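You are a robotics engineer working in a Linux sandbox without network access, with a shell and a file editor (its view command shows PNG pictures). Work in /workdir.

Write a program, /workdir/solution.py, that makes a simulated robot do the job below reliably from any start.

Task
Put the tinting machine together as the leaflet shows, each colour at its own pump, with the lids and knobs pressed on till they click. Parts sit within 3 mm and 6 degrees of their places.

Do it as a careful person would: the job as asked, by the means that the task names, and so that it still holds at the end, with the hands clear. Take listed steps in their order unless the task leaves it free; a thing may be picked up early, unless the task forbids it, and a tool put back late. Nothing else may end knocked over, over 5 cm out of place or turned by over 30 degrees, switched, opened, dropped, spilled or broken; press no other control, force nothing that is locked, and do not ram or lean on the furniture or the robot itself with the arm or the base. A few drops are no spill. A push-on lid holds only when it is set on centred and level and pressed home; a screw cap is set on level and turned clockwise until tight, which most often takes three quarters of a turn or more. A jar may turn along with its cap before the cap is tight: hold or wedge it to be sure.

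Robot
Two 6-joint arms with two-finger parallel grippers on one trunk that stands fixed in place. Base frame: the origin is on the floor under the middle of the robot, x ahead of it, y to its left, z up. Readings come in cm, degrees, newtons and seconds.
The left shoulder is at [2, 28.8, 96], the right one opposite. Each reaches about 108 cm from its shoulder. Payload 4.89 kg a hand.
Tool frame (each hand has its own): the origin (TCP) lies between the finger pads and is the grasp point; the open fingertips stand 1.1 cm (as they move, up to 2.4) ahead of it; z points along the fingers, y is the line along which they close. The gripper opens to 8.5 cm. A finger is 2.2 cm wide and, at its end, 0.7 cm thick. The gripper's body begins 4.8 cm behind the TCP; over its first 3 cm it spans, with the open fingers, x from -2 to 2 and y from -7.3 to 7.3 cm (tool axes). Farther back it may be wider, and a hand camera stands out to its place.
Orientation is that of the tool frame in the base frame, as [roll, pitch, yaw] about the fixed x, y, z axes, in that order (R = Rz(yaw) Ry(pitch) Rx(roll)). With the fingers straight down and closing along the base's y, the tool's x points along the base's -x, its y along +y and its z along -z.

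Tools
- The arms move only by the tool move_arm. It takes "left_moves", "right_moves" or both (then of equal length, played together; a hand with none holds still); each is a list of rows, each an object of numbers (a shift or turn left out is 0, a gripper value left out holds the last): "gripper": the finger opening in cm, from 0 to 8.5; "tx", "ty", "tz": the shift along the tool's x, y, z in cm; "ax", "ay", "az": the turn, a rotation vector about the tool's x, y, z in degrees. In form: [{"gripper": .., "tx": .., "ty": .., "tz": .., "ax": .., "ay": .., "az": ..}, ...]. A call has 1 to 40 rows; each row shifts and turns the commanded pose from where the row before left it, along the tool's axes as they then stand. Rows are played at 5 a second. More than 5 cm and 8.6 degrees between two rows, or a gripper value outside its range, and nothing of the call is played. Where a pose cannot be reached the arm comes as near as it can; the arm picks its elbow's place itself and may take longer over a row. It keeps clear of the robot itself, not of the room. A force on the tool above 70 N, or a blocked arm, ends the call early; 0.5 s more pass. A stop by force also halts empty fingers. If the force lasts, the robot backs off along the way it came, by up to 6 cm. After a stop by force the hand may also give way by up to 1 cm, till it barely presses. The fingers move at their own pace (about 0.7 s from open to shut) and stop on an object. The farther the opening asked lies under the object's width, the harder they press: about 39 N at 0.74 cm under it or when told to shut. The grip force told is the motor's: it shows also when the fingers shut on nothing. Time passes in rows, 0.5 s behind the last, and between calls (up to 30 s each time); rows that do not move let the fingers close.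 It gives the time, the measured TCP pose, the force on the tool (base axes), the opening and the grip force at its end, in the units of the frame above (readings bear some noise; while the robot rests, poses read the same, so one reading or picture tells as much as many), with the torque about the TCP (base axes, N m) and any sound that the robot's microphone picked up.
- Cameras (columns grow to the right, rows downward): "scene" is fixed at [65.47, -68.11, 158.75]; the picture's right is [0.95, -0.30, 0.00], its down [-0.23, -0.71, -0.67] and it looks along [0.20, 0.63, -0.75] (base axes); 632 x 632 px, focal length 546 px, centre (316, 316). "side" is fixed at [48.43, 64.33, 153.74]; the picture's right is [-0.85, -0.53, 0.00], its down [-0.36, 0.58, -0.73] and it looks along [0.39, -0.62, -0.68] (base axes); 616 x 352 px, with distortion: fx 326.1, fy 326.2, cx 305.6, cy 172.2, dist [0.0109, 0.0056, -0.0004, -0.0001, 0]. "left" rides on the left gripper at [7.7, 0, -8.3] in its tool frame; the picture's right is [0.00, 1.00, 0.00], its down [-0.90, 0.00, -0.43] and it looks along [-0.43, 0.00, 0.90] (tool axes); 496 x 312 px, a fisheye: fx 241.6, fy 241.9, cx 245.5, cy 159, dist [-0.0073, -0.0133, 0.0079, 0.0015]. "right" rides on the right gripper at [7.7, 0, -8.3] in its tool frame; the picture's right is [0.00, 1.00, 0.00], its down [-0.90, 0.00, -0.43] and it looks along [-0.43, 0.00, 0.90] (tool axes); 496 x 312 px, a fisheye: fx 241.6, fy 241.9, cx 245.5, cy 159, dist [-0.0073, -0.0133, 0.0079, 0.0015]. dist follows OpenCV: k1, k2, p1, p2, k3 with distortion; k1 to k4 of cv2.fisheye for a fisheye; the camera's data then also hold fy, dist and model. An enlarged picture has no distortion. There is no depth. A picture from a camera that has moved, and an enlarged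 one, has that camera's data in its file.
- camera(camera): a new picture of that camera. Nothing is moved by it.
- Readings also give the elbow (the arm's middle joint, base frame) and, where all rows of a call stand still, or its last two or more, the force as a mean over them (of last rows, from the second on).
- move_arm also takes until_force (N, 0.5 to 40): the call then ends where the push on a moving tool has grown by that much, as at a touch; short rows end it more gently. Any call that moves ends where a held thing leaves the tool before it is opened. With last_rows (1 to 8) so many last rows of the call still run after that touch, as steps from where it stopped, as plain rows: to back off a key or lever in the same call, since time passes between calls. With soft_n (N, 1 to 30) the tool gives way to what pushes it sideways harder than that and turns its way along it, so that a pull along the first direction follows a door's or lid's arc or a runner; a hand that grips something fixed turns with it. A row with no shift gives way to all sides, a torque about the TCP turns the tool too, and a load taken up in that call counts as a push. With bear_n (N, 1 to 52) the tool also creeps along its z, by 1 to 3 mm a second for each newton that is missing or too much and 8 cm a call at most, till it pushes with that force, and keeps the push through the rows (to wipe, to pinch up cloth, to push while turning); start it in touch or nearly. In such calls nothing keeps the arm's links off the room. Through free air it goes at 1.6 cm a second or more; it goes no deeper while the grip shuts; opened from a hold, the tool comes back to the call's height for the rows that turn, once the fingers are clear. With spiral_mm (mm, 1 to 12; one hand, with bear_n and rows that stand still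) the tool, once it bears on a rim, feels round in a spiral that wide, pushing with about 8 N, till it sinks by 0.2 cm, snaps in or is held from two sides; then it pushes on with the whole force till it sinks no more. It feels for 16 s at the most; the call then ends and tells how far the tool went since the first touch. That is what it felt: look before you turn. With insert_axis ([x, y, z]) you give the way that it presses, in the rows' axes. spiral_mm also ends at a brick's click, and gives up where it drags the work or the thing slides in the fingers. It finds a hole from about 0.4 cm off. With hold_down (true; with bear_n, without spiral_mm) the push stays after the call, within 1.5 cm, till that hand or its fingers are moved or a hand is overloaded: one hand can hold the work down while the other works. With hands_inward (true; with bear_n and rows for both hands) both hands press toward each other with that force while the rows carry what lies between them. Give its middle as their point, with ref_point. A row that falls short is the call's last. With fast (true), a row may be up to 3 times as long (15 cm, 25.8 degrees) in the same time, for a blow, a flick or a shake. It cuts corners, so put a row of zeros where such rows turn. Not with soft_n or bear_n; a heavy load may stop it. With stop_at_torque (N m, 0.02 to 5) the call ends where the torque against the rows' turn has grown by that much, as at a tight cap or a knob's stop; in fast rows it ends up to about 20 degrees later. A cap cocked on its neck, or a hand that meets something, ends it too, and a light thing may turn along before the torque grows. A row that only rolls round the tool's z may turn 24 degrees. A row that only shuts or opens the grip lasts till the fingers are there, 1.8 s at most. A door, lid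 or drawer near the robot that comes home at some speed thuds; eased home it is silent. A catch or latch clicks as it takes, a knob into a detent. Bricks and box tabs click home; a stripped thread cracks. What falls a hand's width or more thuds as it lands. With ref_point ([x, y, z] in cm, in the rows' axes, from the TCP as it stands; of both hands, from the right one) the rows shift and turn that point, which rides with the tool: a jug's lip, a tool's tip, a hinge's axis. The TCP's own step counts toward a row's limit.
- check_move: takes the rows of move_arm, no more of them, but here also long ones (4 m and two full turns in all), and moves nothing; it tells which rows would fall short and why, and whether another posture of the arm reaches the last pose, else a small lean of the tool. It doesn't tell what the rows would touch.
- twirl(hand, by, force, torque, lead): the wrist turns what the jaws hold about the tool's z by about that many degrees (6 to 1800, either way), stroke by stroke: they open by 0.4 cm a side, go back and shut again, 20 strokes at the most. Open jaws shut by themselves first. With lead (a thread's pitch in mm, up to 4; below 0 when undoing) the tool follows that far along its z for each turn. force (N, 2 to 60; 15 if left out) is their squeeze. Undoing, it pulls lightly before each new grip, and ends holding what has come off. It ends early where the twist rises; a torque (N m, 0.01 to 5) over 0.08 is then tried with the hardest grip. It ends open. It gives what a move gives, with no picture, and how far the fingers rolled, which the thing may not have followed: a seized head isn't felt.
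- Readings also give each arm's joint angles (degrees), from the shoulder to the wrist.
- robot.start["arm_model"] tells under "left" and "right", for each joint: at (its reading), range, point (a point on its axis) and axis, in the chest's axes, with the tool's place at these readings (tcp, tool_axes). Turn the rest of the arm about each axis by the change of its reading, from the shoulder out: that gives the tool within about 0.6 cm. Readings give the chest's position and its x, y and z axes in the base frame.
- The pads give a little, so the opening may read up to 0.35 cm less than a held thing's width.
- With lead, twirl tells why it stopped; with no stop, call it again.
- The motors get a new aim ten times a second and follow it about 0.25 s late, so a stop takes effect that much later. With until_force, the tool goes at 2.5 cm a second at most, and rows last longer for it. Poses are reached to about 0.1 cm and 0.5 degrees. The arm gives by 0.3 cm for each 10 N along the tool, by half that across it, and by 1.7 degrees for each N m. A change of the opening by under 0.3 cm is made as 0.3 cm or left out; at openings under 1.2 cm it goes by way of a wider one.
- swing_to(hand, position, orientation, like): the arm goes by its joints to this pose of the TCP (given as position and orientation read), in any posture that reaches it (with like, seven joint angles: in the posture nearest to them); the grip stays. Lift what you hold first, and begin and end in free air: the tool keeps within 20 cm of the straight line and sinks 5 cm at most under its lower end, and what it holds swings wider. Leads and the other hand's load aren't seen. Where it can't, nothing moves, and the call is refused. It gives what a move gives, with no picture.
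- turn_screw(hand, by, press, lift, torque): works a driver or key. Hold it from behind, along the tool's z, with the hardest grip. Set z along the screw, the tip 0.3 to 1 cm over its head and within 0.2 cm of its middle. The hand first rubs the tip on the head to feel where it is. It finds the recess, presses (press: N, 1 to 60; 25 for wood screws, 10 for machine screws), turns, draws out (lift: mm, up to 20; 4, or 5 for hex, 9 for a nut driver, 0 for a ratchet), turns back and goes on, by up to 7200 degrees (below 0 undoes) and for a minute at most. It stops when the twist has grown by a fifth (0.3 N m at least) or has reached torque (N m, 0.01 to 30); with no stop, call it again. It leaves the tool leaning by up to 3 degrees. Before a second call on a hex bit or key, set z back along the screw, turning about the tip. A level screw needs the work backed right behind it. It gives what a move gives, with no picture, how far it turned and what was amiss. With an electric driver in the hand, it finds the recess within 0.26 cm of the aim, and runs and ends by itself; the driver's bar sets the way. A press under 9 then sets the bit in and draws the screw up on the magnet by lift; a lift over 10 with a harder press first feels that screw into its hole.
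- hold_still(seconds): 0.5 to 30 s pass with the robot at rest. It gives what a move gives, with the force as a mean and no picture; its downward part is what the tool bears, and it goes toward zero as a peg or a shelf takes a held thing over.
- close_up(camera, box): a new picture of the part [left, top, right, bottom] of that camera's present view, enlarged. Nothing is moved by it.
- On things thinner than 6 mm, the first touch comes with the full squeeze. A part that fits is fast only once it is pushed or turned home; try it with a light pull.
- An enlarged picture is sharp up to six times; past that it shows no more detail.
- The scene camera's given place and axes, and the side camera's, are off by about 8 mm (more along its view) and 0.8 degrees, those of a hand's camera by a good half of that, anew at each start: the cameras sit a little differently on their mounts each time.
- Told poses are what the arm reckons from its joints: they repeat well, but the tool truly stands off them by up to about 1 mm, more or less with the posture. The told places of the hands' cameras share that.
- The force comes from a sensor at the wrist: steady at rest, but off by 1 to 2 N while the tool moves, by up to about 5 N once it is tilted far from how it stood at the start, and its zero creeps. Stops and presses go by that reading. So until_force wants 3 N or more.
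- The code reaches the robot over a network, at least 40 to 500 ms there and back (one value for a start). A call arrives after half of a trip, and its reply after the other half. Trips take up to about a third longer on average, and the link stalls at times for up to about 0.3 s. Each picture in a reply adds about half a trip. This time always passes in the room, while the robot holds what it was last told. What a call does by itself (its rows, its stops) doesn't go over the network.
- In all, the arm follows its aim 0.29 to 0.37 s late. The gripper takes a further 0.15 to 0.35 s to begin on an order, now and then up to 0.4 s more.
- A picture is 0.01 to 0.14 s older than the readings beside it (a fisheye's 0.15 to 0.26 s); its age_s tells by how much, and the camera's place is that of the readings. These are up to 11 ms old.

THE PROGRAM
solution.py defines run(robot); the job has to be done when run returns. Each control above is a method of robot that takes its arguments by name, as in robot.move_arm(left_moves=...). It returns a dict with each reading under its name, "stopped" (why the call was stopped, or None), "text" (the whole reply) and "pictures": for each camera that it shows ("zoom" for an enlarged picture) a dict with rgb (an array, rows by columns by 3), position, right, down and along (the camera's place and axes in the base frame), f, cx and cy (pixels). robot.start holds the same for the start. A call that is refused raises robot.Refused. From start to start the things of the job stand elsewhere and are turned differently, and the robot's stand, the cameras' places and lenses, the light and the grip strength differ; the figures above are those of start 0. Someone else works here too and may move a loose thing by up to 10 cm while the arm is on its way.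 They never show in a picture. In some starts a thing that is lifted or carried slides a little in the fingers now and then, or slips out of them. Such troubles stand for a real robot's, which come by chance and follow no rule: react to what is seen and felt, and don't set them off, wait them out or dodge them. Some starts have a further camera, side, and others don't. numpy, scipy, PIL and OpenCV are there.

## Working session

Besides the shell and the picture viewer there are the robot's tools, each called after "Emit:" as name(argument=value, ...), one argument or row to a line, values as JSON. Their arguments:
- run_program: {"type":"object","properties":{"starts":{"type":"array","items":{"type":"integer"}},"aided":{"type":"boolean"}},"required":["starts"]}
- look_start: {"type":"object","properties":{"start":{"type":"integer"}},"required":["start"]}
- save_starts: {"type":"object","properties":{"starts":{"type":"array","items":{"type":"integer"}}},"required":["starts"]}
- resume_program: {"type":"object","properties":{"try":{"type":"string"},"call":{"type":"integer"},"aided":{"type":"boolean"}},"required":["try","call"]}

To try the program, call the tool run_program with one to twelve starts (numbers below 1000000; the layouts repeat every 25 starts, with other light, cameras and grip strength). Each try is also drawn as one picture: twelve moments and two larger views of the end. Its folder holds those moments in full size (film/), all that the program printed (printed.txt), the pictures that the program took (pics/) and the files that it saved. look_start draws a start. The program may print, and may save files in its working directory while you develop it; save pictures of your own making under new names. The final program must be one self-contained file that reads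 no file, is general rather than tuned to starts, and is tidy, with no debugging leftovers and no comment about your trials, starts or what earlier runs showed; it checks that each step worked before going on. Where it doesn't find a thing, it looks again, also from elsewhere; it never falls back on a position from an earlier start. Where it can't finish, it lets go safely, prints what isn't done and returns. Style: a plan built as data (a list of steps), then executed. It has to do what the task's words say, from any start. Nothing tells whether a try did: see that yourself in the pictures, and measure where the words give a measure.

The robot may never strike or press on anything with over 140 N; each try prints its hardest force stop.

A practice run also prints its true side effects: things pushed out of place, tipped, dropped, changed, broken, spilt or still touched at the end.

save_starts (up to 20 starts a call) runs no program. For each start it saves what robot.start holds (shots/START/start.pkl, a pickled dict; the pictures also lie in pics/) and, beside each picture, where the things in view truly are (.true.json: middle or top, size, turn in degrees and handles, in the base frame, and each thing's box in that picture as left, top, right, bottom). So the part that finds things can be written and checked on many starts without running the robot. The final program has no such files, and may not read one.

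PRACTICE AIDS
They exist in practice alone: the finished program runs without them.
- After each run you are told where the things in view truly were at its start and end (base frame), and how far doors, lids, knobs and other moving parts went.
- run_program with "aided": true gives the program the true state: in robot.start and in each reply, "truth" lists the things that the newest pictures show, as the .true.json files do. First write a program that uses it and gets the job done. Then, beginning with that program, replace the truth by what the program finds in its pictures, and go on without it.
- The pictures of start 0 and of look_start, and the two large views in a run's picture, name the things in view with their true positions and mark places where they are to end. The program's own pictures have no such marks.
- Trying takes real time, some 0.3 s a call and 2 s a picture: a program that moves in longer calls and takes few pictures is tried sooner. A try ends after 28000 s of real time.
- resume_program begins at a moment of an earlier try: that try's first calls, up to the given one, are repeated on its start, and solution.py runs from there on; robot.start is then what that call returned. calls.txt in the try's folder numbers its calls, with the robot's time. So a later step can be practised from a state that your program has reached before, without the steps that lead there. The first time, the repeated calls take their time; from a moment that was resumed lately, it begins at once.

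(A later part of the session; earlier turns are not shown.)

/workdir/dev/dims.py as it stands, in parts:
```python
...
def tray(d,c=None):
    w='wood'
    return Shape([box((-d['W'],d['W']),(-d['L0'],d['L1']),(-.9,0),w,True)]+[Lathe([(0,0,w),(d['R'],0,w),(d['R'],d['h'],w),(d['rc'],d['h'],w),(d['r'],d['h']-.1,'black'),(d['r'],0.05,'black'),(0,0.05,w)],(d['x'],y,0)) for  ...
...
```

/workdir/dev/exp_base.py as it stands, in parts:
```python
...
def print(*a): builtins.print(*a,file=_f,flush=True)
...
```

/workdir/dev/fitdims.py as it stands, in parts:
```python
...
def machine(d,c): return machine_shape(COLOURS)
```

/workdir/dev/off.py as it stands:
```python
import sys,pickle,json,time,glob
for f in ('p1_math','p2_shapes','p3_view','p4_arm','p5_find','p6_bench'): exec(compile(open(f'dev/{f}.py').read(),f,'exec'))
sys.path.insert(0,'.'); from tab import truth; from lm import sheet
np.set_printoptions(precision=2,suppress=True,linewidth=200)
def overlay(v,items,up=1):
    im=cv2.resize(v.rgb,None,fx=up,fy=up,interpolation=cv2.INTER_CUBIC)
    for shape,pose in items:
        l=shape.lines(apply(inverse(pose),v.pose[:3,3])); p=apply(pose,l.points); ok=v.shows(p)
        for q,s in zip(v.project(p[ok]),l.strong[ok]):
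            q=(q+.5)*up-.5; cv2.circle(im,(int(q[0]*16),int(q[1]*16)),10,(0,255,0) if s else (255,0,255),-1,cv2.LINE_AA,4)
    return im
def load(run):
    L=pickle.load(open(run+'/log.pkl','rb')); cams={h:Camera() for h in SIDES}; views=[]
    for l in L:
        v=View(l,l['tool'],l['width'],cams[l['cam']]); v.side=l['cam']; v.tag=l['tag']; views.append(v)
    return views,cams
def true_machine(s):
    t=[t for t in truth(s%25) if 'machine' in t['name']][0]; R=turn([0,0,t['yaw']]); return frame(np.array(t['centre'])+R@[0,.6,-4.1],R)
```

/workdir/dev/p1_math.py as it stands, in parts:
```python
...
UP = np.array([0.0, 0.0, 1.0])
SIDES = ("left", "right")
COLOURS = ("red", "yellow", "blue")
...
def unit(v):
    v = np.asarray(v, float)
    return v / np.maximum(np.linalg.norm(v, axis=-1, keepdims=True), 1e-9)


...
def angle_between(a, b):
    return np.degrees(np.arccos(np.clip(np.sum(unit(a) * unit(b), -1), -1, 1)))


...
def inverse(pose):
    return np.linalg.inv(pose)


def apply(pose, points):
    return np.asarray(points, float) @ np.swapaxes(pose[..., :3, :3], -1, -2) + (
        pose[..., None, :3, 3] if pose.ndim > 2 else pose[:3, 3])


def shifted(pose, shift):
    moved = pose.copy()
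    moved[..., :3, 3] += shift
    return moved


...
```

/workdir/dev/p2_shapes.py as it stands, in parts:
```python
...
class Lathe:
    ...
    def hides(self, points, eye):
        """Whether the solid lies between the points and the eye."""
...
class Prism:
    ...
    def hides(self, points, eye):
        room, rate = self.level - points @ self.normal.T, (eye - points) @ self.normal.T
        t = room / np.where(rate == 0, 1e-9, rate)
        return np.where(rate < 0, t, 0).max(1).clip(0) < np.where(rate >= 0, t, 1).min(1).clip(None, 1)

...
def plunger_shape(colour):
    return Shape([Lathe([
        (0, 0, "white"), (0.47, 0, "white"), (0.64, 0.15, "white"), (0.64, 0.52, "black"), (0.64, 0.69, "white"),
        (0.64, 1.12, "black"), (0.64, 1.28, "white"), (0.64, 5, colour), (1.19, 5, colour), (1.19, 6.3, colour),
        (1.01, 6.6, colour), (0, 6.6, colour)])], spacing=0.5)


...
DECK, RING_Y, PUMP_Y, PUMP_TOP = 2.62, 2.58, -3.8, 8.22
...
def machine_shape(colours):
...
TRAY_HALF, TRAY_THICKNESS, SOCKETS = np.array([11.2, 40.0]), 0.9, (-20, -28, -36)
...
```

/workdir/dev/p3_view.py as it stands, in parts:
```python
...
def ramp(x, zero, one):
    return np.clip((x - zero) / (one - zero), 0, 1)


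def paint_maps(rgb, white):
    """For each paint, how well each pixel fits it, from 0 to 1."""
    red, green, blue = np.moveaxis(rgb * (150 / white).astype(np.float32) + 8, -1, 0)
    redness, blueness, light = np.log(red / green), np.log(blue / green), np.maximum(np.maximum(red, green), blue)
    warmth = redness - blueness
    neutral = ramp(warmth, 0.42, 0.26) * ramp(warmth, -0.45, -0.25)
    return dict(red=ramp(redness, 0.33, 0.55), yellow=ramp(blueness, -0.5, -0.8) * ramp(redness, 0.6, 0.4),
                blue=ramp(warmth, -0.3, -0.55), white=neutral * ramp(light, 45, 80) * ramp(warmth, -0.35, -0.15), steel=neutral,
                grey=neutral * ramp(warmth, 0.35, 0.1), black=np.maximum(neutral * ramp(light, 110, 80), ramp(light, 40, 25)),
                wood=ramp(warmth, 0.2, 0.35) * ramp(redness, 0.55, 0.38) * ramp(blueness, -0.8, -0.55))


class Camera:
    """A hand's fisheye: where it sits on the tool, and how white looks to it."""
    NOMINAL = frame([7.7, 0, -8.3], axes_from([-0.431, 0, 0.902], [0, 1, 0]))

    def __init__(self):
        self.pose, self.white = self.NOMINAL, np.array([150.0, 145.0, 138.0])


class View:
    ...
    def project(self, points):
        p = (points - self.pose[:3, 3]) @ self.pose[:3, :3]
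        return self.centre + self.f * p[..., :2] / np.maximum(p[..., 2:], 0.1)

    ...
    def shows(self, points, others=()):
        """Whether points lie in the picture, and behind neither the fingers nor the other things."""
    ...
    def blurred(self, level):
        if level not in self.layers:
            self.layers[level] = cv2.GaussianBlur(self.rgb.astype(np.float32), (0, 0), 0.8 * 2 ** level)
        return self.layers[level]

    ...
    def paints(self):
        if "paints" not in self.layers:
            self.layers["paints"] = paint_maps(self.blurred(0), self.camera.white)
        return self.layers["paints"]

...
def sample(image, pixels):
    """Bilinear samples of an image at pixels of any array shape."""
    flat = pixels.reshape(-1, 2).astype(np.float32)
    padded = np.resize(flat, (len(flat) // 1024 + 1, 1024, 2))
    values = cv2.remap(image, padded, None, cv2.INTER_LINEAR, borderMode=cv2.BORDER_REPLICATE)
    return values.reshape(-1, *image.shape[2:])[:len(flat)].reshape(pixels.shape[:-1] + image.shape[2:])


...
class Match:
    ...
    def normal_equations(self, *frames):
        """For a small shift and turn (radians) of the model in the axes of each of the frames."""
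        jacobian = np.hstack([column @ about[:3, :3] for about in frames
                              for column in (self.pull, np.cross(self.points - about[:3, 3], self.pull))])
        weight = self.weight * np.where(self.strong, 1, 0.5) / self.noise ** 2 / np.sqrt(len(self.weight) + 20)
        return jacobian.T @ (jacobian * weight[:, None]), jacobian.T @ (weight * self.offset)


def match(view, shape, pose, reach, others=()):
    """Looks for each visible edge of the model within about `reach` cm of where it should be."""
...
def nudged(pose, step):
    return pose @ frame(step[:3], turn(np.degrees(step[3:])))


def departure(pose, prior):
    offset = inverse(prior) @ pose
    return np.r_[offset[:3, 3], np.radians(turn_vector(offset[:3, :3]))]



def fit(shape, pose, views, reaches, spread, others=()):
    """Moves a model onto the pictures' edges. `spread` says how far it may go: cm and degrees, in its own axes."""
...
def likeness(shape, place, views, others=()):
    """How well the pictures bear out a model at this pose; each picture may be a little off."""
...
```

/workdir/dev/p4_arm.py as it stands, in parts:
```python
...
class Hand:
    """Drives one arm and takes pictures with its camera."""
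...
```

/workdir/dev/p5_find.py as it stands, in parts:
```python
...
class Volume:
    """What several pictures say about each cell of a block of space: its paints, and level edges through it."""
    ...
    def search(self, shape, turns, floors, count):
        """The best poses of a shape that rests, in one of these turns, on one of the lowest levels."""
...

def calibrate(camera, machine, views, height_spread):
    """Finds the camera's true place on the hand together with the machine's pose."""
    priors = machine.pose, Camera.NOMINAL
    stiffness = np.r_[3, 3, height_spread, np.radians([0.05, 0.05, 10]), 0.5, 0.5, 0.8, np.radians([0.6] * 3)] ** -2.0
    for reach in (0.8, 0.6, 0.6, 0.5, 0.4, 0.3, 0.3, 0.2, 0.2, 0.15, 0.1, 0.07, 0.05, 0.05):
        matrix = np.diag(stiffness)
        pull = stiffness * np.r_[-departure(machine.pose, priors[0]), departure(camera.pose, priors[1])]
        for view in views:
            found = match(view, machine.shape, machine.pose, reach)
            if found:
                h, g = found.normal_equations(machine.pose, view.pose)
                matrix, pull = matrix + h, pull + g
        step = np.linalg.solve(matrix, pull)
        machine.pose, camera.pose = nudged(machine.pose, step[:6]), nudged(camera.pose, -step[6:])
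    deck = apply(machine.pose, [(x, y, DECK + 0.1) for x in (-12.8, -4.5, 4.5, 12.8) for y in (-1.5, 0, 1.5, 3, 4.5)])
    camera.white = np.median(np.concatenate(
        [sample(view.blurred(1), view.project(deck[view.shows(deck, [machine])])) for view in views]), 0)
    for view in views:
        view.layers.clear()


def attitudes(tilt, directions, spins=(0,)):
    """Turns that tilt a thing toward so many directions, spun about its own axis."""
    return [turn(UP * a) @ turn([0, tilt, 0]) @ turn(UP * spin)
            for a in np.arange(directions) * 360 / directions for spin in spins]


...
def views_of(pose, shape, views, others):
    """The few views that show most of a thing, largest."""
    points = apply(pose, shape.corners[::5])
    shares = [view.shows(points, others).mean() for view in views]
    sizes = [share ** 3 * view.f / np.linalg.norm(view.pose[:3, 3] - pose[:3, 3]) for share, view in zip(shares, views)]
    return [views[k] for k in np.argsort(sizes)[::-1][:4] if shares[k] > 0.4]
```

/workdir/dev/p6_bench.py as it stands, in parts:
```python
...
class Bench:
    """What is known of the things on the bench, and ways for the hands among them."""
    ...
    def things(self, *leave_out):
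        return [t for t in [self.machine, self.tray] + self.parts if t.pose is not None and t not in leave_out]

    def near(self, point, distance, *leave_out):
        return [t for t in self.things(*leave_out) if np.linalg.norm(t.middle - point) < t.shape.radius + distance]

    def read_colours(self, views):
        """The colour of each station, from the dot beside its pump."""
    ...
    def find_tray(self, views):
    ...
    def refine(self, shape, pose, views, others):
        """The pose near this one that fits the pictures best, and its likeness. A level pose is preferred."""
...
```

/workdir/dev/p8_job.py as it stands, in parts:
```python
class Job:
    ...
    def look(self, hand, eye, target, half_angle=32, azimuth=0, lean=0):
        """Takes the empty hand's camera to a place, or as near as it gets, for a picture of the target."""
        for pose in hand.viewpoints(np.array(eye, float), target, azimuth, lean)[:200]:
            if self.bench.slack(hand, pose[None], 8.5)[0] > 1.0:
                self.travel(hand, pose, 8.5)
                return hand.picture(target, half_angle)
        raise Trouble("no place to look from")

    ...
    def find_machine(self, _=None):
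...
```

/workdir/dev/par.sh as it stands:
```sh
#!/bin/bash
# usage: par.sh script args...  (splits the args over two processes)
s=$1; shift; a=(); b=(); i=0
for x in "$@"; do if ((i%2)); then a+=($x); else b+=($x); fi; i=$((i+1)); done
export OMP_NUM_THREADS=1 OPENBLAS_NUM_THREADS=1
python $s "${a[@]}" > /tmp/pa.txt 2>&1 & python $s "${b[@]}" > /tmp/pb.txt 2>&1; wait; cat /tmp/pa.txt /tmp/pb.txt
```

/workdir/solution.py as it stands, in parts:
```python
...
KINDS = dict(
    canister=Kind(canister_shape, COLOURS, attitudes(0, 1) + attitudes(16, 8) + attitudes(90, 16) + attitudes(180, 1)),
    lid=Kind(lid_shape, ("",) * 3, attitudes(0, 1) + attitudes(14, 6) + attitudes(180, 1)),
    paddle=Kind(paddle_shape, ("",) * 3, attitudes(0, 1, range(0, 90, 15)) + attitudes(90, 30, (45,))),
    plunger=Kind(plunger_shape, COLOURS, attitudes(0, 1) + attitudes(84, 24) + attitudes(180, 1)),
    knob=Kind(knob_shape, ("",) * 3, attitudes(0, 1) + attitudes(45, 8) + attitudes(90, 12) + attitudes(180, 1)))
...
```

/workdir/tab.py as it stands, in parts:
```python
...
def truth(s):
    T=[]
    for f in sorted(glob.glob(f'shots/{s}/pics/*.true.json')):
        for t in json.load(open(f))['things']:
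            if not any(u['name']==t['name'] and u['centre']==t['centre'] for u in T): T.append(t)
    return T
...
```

```bash
cd /workdir; cat >> dev/off.py <<'E'
import os
def survey_run(s): return [r for r in sorted(glob.glob('runs/0[01]*_start*')) if r[5:8] in('006','007','010','011') and int(r.split('start')[1])%25==s%25][0]
def calibrated(s):
    run=survey_run(s); views,cams=load(run); b=Bench(); M=b.machine; f=f'dev/worlds/cal{s%25}.pkl'
    if os.path.exists(f):
        d=pickle.load(open(f,'rb')); M.pose=d['M']; b.tray.pose=d['tray']; b.table=M.pose[2,3]-TRAY_THICKNESS
        for h in SIDES: cams[h].pose,cams[h].white=d[h]
        b.colours=list(COLOURS); M.shape=machine_shape(b.colours)
    else:
        T=true_machine(s)
        for h in SIDES:
            M.pose=shifted(T,[.4,-.4,0]); calibrate(cams[h],M,[v for v in views if v.tag=='machine' and v.side==h],.02)
        b.read_colours(views); b.find_tray(views)
        pickle.dump(dict(M=M.pose,tray=b.tray.pose,**{h:(cams[h].pose,cams[h].white) for h in SIDES}),open(f,'wb'))
    b.floor=b.table
    return b,views
E
cat > dev/t11.py <<'E'
exec(open('dev/off.py').read())
S={}
for s in map(int,sys.argv[1:]):
    b,views=calibrated(s); M=b.machine
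    W=pickle.load(open(f'dev/worlds/{s%25}.pkl','rb'))
    for p,q in zip(b.parts,W['parts']):
        if q is not None and min(np.linalg.norm(apply(q,p.shape.middle)-t['centre']) for t in truth(s%25))<.3: p.pose=q
    def rough(v,P):
        im=v.blurred(0); g=np.linalg.norm(np.gradient(im,axis=(0,1)),axis=(0,3))/(im.mean(2)+30)
        return sample(g.astype(np.float32),v.project(P))
    def add(k,v,P): 
        if len(P): S.setdefault(k,[]).append(np.c_[sample(v.blurred(0),v.project(P))*150/v.camera.white+8,rough(v,P),np.full(len(P),s)])
    for p in b.things(M,b.tray):
        oth=b.near(p.middle,12,p,b.tray); sh=p.shape
        for v in views_of(p.pose,sh,views,oth):
            pose=fit(sh,p.pose,[v],[.13,.1],[.02]*3+[.01]*3,oth); eye=apply(inverse(pose),v.pose[:3,3]); ok=(np.sum(unit(eye-sh.skin)*sh.normals,1)>.4)&~sh.hides(sh.skin+.03*sh.normals,eye); P=apply(pose,sh.skin); ok&=v.shows(P,oth)
            for n in set(sh.paints[ok]): add((p.kind,str(n)),v,P[ok&(sh.paints==n)])
    rng=np.random.default_rng(0); t=b.tray.pose[:3,3]
    for v in views:
        if v.tag!='survey': continue
        for k,x,z in (('tray',(-10,10),0),('tarp',(16,30),-.4)):
            P=t+np.c_[rng.uniform(*x,400),rng.uniform(-39,39,400),np.full(400,z)]; add((k,''),v,P[v.shows(P,b.things(b.tray))])
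pickle.dump(S,open(f'/tmp/cols{sys.argv[1]}.pkl','wb'))
E
time dev/par.sh dev/t11.py 0 1 2 3 4 5 6 7 9 10 11 12 13 14 15 16 17 18 19 20 21 22 23 24
python - <<'E'
import pickle,numpy as np
np.set_printoptions(precision=2,suppress=True,linewidth=200)
S=pickle.load(open('/tmp/cols0.pkl','rb')); T=pickle.load(open('/tmp/cols1.pkl','rb'))
for k in sorted(S):
    c=np.concatenate(S[k]+T.get(k,[])); a=np.log(c[:,0]/c[:,1]); b=np.log(c[:,2]/c[:,1]); q=[2,10,50,90,98]
    print(k,'a',np.percentile(a,q),'b',np.percentile(b,q),'a+b',np.percentile(a+b,q),'rough',np.percentile(c[:,3],[25,50,75,90])*10)
E
```

```text
('canister', 'blue') a [-0.72 -0.59 -0.32 -0.09  0.03] b [0.3  0.43 0.62 0.91 1.  ] a+b [0.1  0.18 0.31 0.5  0.64] rough [0.29 0.47 1.05 2.97]
('canister', 'red') a [0.53 0.73 1.08 1.52 1.65] b [-0.33 -0.25 -0.04  0.05  0.16] a+b [0.49 0.63 0.96 1.49 1.65] rough [0.29 0.51 1.12 3.34]
('canister', 'yellow') a [0.02 0.13 0.23 0.32 0.36] b [-2.05 -1.79 -1.33 -0.75 -0.49] a+b [-1.76 -1.52 -1.09 -0.58 -0.34] rough [0.3  0.56 1.09 2.78]
('knob', 'grey') a [-0.08 -0.06 -0.04  0.03  0.1 ] b [-0.08  0.    0.07  0.08  0.09] a+b [-0.02  0.01  0.03  0.04  0.05] rough [0.07 0.15 1.22 2.2 ]
('lid', 'black') a [-0.06 -0.05 -0.02  0.05  0.16] b [-0.17 -0.03  0.04  0.06  0.08] a+b [-0.05 -0.02  0.02  0.04  0.07] rough [0.15 0.26 0.63 1.49]
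('paddle', 'white') a [-0.06 -0.03  0.01  0.08  0.12] b [-0.15 -0.09 -0.01  0.05  0.13] a+b [-0.05 -0.03 -0.    0.03  0.09] rough [0.35 0.72 1.51 2.48]
('plunger', 'black') a [-0.03 -0.01  0.06  0.14  0.2 ] b [-0.27 -0.18 -0.07  0.02  0.05] a+b [-0.09 -0.06 -0.01  0.02  0.04] rough [1.62 2.23 2.99 4.  ]
('plunger', 'blue') a [-0.57 -0.53 -0.38 -0.17 -0.06] b [0.28 0.41 0.57 0.63 0.67] a+b [0.05 0.09 0.19 0.27 0.32] rough [0.1  0.36 1.23 2.52]
('plunger', 'red') a [0.39 0.66 1.   1.1  1.19] b [-0.22 -0.13  0.    0.05  0.39] a+b [0.34 0.61 0.99 1.12 1.34] rough [0.11 0.45 1.26 2.42]
('plunger', 'white') a [-0.04 -0.02  0.03  0.11  0.21] b [-0.26 -0.14 -0.03  0.04  0.13] a+b [-0.09 -0.04  0.    0.04  0.17] rough [0.54 1.11 1.8  2.58]
('plunger', 'yellow') a [-0.06  0.04  0.13  0.18  0.22] b [-1.5  -1.39 -1.14 -0.66 -0.3 ] a+b [-1.35 -1.24 -1.01 -0.6  -0.28] rough [0.07 0.34 1.18 2.25]
('tarp', '') a [-0.8  -0.6  -0.39 -0.24 -0.14] b [0.25 0.46 0.66 0.81 0.9 ] a+b [0.05 0.15 0.24 0.31 0.39] rough [0.38 0.65 1.24 2.28]
('tray', '') a [0.16 0.2  0.22 0.25 0.28] b [-0.37 -0.34 -0.29 -0.24 -0.17] a+b [-0.13 -0.11 -0.07 -0.03  0.01] rough [0.12 0.19 0.32 0.69]
real	1m14.568s
user	2m22.967s
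sys	0m1.760s
```

```bash
cd /workdir; python - <<'E'
import re
s=open('dev/p3_view.py').read()
old=s[s.index("    return dict(red=ramp"):s.index("class Camera")]
new='''    return dict(
        red=ramp(redness, 0.33, 0.55), yellow=ramp(redness + blueness, -0.22, -0.45), blue=ramp(warmth, -0.3, -0.55),
        white=neutral * ramp(light, 45, 80) * ramp(warmth, -0.35, -0.15), grey=neutral * ramp(warmth, 0.35, 0.1),
        black=np.maximum(neutral * ramp(light, 110, 80), ramp(light, 40, 25)), steel=neutral,
        wood=ramp(warmth, 0.2, 0.35) * ramp(redness, 0.55, 0.38) * ramp(blueness, -0.8, -0.55))


'''
s=s.replace(old,new); open('dev/p3_view.py','w').write(s)
s=open('dev/p2_shapes.py').read()
s=s.replace('''(0.64, 0.52, "black"), (0.64, 0.69, "white"),
        (0.64, 1.12, "black")''','''(0.64, 0.52, ""), (0.64, 0.69, "white"),
        (0.64, 1.12, "")''')
open('dev/p2_shapes.py','w').write(s)
E
cat > dev/t12.py <<'E'
exec(open('dev/off.py').read())
R=[]
for s in map(int,sys.argv[1:]):
    b,views=calibrated(s); M=b.machine; TT=truth(s); t=b.tray.pose[:3,3]
    vol=Volume(views,[t[0]-15,t[1]-56,b.table],[t[0]+30,t[1]+52,b.table+12.5],.4,[M])
    for name,kind in KINDS.items():
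      for colour in set(kind.colours):
        sh=kind.make(colour); tr=[x for x in TT if name in x['name'] and colour in x['name'] and not(name=='canister' and 'lid' in x['name'])]
        for gi,turns in enumerate(kind.turns):
            for rank,(a,pose) in enumerate(vol.search(sh,turns,3,3+2*len(tr))):
                vs=views_of(pose,sh,views,[M]); d0=min(np.linalg.norm(apply(pose,sh.middle)-x['centre']) for x in tr)
                pose=fit(sh,pose,vs,COARSE[:4],LOOSE,[M]); l0=likeness(sh,pose,vs[:2],[M])
                if l0.score<.05 and d0>1.5: continue
                pose,l=b.refine(sh,pose,vs,[M]); c=apply(pose,sh.middle)
                x=min(tr,key=lambda x:np.linalg.norm(c-x['centre']))
                R.append(dict(s=s,kind=name,colour=colour,g=gi,rank=rank,a=a,d0=d0,s0=l0.score,e=l.edges,p=l.paint,ev=l.evidence,n=len(vs),d=np.linalg.norm(c-x['centre']),tilt=angle_between(pose[:3,2],UP),tt=x['tilt'],true=tuple(x['centre']),c=c,pose=pose))
pickle.dump(R,open(f'/tmp/cand{sys.argv[1]}.pkl','wb'))
E
time dev/par.sh dev/t12.py 0 1 2 3 4 5 6 7 9 10 11 12 13 14 15 16 17 18 19 20 21 22 23 24
```

```text
real	4m23.300s
user	8m35.135s
sys	0m1.880s
```

```bash
cd /workdir; cat > dev/t13.py <<'E'
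import pickle,numpy as np,sys
sys.path.insert(0,'.'); from tab import truth
R=pickle.load(open('/tmp/cand0.pkl','rb'))+pickle.load(open('/tmp/cand1.pkl','rb'))
f=lambda r:f"{r['s']}:{r['colour']} g{r['g']} rk{r['rank']} a{r['a']:.2f} s0 {r['s0']:.2f} e{r['e']:.2f} p{r['p']:.2f} ev{r['ev']:.0f} n{r['n']} d{r['d']:.1f} t{r['tilt']:.0f}/{r['tt']:.0f} ({r['c'][0]:.0f},{r['c'][1]:.0f})"
sc=lambda r:r['e']*r['p']**2
for kind in ('canister','lid','paddle','plunger','knob'):
    A=[r for r in R if r['kind']==kind]; best={}
    for r in A:
        if r['d']<1:
            k=(r['s'],r['true'])
            if k not in best or r['ev']>best[k]['ev']: best[k]=r
    print(kind,len(best),'of 72; median score',np.median([sc(r) for r in best.values()]).round(2))
    for r in sorted(best.values(),key=sc)[:5]: print('  T',f(r))
    for r in [r for r in best.values() if r['d']>.3 or abs(r['tilt']-r['tt'])>5]: print('  E',f(r))
    for r in sorted([r for r in A if r['d']>3],key=sc)[::-1][:5]: print('  F',f(r))
E
python dev/t13.py
```

```text
canister 72 of 72; median score 0.49
  T 21:blue g0 rk1 a0.58 s0 0.22 e0.40 p0.69 ev190 n4 d0.1 t1/2 (84,21)
  T 12:blue g0 rk0 a0.71 s0 0.27 e0.34 p0.88 ev136 n4 d0.2 t9/9 (94,8)
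  T 15:blue g0 rk0 a0.71 s0 0.29 e0.35 p0.94 ev162 n4 d0.1 t0/0 (91,27)
  T 19:blue g0 rk0 a0.95 s0 0.28 e0.43 p0.91 ev182 n4 d0.1 t0/0 (87,16)
  T 5:blue g0 rk0 a0.94 s0 0.37 e0.40 p0.95 ev174 n4 d0.1 t0/0 (77,21)
  E 24:yellow g0 rk0 a0.94 s0 0.61 e0.63 p0.91 ev196 n4 d0.4 t21/20 (88,44)
  F 14:blue g1 rk0 a0.50 s0 0.21 e0.28 p0.98 ev24 n4 d43.5 t92/2 (109,-23)
  F 10:blue g1 rk2 a0.48 s0 0.22 e0.27 p0.99 ev14 n3 d67.0 t91/1 (98,-50)
  F 9:blue g0 rk2 a0.51 s0 0.21 e0.26 p0.97 ev11 n2 d36.4 t0/0 (108,56)
  F 18:blue g1 rk3 a0.44 s0 0.15 e0.25 p0.98 ev11 n4 d60.3 t93/0 (113,-33)
  F 9:blue g2 rk2 a0.49 s0 0.22 e0.26 p0.97 ev8 n2 d35.9 t173/0 (108,56)
lid 72 of 72; median score 0.52
  T 10: g0 rk2 a0.79 s0 0.51 e0.47 p0.85 ev120 n3 d0.2 t0/0 (79,40)
  T 5: g0 rk1 a0.83 s0 0.41 e0.40 p0.97 ev108 n4 d0.1 t0/0 (67,21)
  T 10: g0 rk1 a0.88 s0 0.33 e0.44 p0.94 ev146 n4 d0.1 t0/0 (74,31)
  T 15: g0 rk1 a0.87 s0 0.34 e0.42 p0.97 ev114 n4 d0.2 t0/0 (77,35)
  T 6: g0 rk2 a0.69 s0 0.41 e0.50 p0.90 ev133 n3 d0.1 t0/0 (67,31)
  E 0: g0 rk2 a0.80 s0 0.39 e0.49 p0.97 ev41 n1 d0.4 t10/12 (77,39)
  E 2: g0 rk0 a0.84 s0 0.57 e0.59 p0.98 ev99 n2 d0.3 t1/0 (65,10)
  E 24: g0 rk1 a0.81 s0 0.42 e0.45 p0.96 ev60 n2 d0.4 t3/0 (68,21)
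paddle 72 of 72; median score 0.46
  T 24: g0 rk0 a0.66 s0 0.37 e0.36 p0.79 ev68 n4 d0.3 t0/0 (81,-38)
  T 11: g0 rk2 a0.48 s0 0.33 e0.43 p0.81 ev124 n4 d0.2 t0/0 (83,-11)
  T 24: g0 rk1 a0.58 s0 0.25 e0.39 p0.87 ev72 n4 d0.2 t0/0 (83,-26)
  T 5: g1 rk0 a0.74 s0 0.16 e0.36 p0.92 ev56 n4 d0.1 t87/90 (92,2)
  T 18: g0 rk1 a0.60 s0 0.22 e0.54 p0.77 ev176 n4 d0.1 t0/0 (93,-28)
  E 23: g1 rk0 a0.76 s0 0.40 e0.45 p0.98 ev93 n4 d0.3 t85/90 (84,-48)
  E 14: g1 rk0 a0.91 s0 0.48 e0.48 p0.98 ev61 n2 d0.4 t89/90 (73,-56)
  E 24: g0 rk0 a0.66 s0 0.37 e0.36 p0.79 ev68 n4 d0.3 t0/0 (81,-38)
  E 24: g1 rk0 a0.97 s0 0.54 e0.56 p0.97 ev154 n4 d0.4 t87/88 (93,-19)
  F 24: g0 rk4 a0.37 s0 0.34 e0.28 p0.88 ev31 n4 d4.3 t6/88 (91,-17)
  F 9: g0 rk3 a0.35 s0 0.07 e0.23 p0.86 ev9 n4 d4.0 t11/90 (96,-7)
  F 15: g1 rk6 a0.52 s0 0.14 e0.22 p0.83 ev5 n4 d4.6 t101/85 (95,-15)
  F 2: g1 rk1 a0.57 s0 0.11 e0.21 p0.85 ev3 n4 d5.1 t89/90 (87,-26)
  F 19: g1 rk8 a0.53 s0 0.15 e0.23 p0.79 ev12 n4 d5.1 t93/90 (95,-15)
plunger 72 of 72; median score 0.49
  T 24:blue g0 rk1 a0.54 s0 0.19 e0.31 p0.84 ev40 n4 d0.4 t5/0 (77,-18)
  T 24:yellow g0 rk0 a0.65 s0 0.42 e0.41 p0.83 ev36 n3 d0.6 t0/0 (72,-37)
  T 19:yellow g0 rk0 a0.60 s0 0.29 e0.38 p0.88 ev54 n4 d0.2 t2/0 (90,-24)
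  T 15:blue g1 rk1 a0.49 s0 0.27 e0.37 p0.91 ev83 n4 d0.1 t80/80 (96,-3)
  T 14:yellow g0 rk0 a0.65 s0 0.34 e0.41 p0.88 ev84 n4 d0.1 t0/0 (94,-33)
  E 10:red g0 rk0 a0.70 s0 0.53 e0.50 p0.89 ev41 n3 d0.5 t1/0 (74,-32)
  E 24:yellow g0 rk0 a0.65 s0 0.42 e0.41 p0.83 ev36 n3 d0.6 t0/0 (72,-37)
  E 24:blue g0 rk1 a0.54 s0 0.19 e0.31 p0.84 ev40 n4 d0.4 t5/0 (77,-18)
  F 14:blue g1 rk0 a0.52 s0 0.20 e0.31 p0.82 ev26 n4 d22.4 t91/0 (108,-18)
  F 1:red g1 rk0 a0.67 s0 0.15 e0.49 p0.57 ev87 n3 d40.7 t84/0 (57,-41)
  F 1:blue g1 rk0 a0.67 s0 0.15 e0.49 p0.57 ev87 n3 d23.9 t84/0 (57,-41)
  F 0:blue g1 rk4 a0.45 s0 0.16 e0.26 p0.79 ev12 n4 d24.7 t87/0 (96,-11)
  F 5:blue g1 rk0 a0.64 s0 0.14 e0.41 p0.62 ev65 n4 d51.1 t85/0 (73,-42)
knob 72 of 72; median score 0.55
  T 18: g3 rk2 a0.58 s0 0.19 e0.32 p0.78 ev23 n3 d0.2 t180/90 (81,-50)
  T 10: g1 rk8 a0.78 s0 0.19 e0.32 p0.80 ev13 n2 d0.4 t35/90 (75,-40)
  T 18: g0 rk1 a0.79 s0 0.55 e0.42 p0.85 ev63 n4 d0.0 t0/0 (81,-34)
  T 15: g1 rk2 a0.94 s0 0.37 e0.39 p0.93 ev51 n4 d0.1 t0/0 (73,-17)
  T 15: g0 rk0 a0.87 s0 0.27 e0.40 p0.94 ev55 n4 d0.1 t0/0 (72,-12)
  E 0: g1 rk0 a1.16 s0 0.66 e0.73 p0.96 ev30 n1 d0.7 t1/0 (72,-35)
  E 4: g0 rk2 a0.81 s0 0.51 e0.52 p0.98 ev50 n3 d0.3 t12/0 (65,-50)
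  E 10: g1 rk8 a0.78 s0 0.19 e0.32 p0.80 ev13 n2 d0.4 t35/90 (75,-40)
  E 18: g3 rk2 a0.58 s0 0.19 e0.32 p0.78 ev23 n3 d0.2 t180/90 (81,-50)
  E 24: g1 rk2 a0.98 s0 0.32 e0.47 p0.91 ev28 n2 d0.4 t16/0 (68,-14)
  E 24: g0 rk1 a0.79 s0 0.56 e0.61 p0.97 ev28 n1 d0.6 t0/0 (67,-26)
  F 20: g0 rk4 a0.48 s0 0.12 e0.27 p0.99 ev9 n4 d35.4 t29/0 (78,21)
  F 14: g0 rk8 a0.42 s0 0.15 e0.28 p0.98 ev10 n3 d50.9 t7/0 (74,31)
  F 20: g0 rk8 a0.45 s0 0.20 e0.26 p0.98 ev12 n4 d12.5 t39/0 (88,-43)
  F 23: g0 rk7 a0.45 s0 0.12 e0.26 p0.97 ev9 n4 d63.4 t0/0 (73,38)
  F 20: g0 rk5 a0.46 s0 0.24 e0.25 p0.99 ev13 n4 d14.2 t7/0 (89,-45)
```

```bash
cd /workdir; python - <<'E'
s=open('dev/p5_find.py').read()
old=s[s.index("def calibrate("):s.index("def attitudes")]
new='''def calibrate(cameras, machine, views):
    """Finds the cameras' true places on the hands together with the machine's pose, and how white looks to them."""
    prior = machine.pose
    stiffness = np.r_[3, 3, 2, np.radians([0.05, 0.05, 10]), [0.5, 0.5, 0.8, *np.radians([0.6] * 3)] * 2] ** -2.0
    for reach in (0.8, 0.6, 0.6, 0.5, 0.4, 0.3, 0.3, 0.2, 0.2, 0.15, 0.1, 0.07, 0.05, 0.05):
        matrix = np.diag(stiffness)
        pull = stiffness * np.concatenate(
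            [-departure(machine.pose, prior)] + [departure(camera.pose, Camera.NOMINAL) for camera in cameras])
        for view in views:
            found, block = match(view, machine.shape, machine.pose, reach), 6 + 6 * cameras.index(view.camera)
            if found:
                h, g = found.normal_equations(machine.pose, view.pose)
                rows = np.r_[:6, block:block + 6]
                matrix[np.ix_(rows, rows)] += h
                pull[rows] += g
        steps = np.linalg.solve(matrix, pull).reshape(3, 6)
        machine.pose = nudged(machine.pose, steps[0])
        for camera, step in zip(cameras, steps[1:]):
            camera.pose = nudged(camera.pose, -step)
    deck = apply(machine.pose, [(x, y, DECK + 0.1) for x in (-12.8, -4.5, 4.5, 12.8) for y in (-1.5, 0, 1.5, 3, 4.5)])
    for camera in cameras:
        camera.white = np.median(np.concatenate([sample(view.blurred(1), view.project(deck[view.shows(deck, [machine])]))
                                                 for view in views if view.camera is camera]), 0)
    for view in views:
        view.layers.clear()


'''
open('dev/p5_find.py','w').write(s.replace(old,new))
E
cat > dev/survey2.py <<'E'
import pickle,time
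LOG=[]; _pic=Hand.picture; TAG=['wide']
def _p(self,target,half):
    v=_pic(self,target,half); LOG.append(dict(rgb=v.rgb,f=v.f,cx=v.centre[0]+.5,cy=v.centre[1]+.5,cam=self.side,tool=self.pose.copy(),width=self.width,tag=TAG[0])); return v
Hand.picture=_p
def run(robot):
    j=Job(robot); l,r=j.hands; out=[]
    try:
        j.find_machine(); M=j.bench.machine; out.append(M.pose[:3,3].round(2).tolist()); m=M.pose[:3,3].copy(); LOG[-1]['M']=M.pose.copy(); vs=[]
        for h,sg,rows in ((r,-1,range(-4,-55,-10)),(l,1,range(6,47,10))):
            TAG[0]='machine'; c=m+UP
            vs+=[j.look(h,c+o,c,34,az,le) for o,az,le in (([-4,12*sg,24],-60*sg,5),([-3,3*sg,25],0,-10),([-20,0,20],0,32),([-7,-9*sg,24],45*sg,10))]
            TAG[0]='survey'
            for dy in rows:
                dx,tx=((-14,0),(-3,7))[dy//10%2]
                j.look(h,m+[dx,dy,32],m+[tx,dy,1])
        calibrate([l.camera,r.camera],M,vs); out.append(M.pose[:3,3].round(2).tolist())
    finally:
        pickle.dump(LOG,open('log.pkl','wb')); print(out)
E
cd dev; cat p1_math.py p2_shapes.py p3_view.py p4_arm.py p5_find.py p6_bench.py p8_job.py survey2.py > ../solution.py
```

```text
(no output)
```

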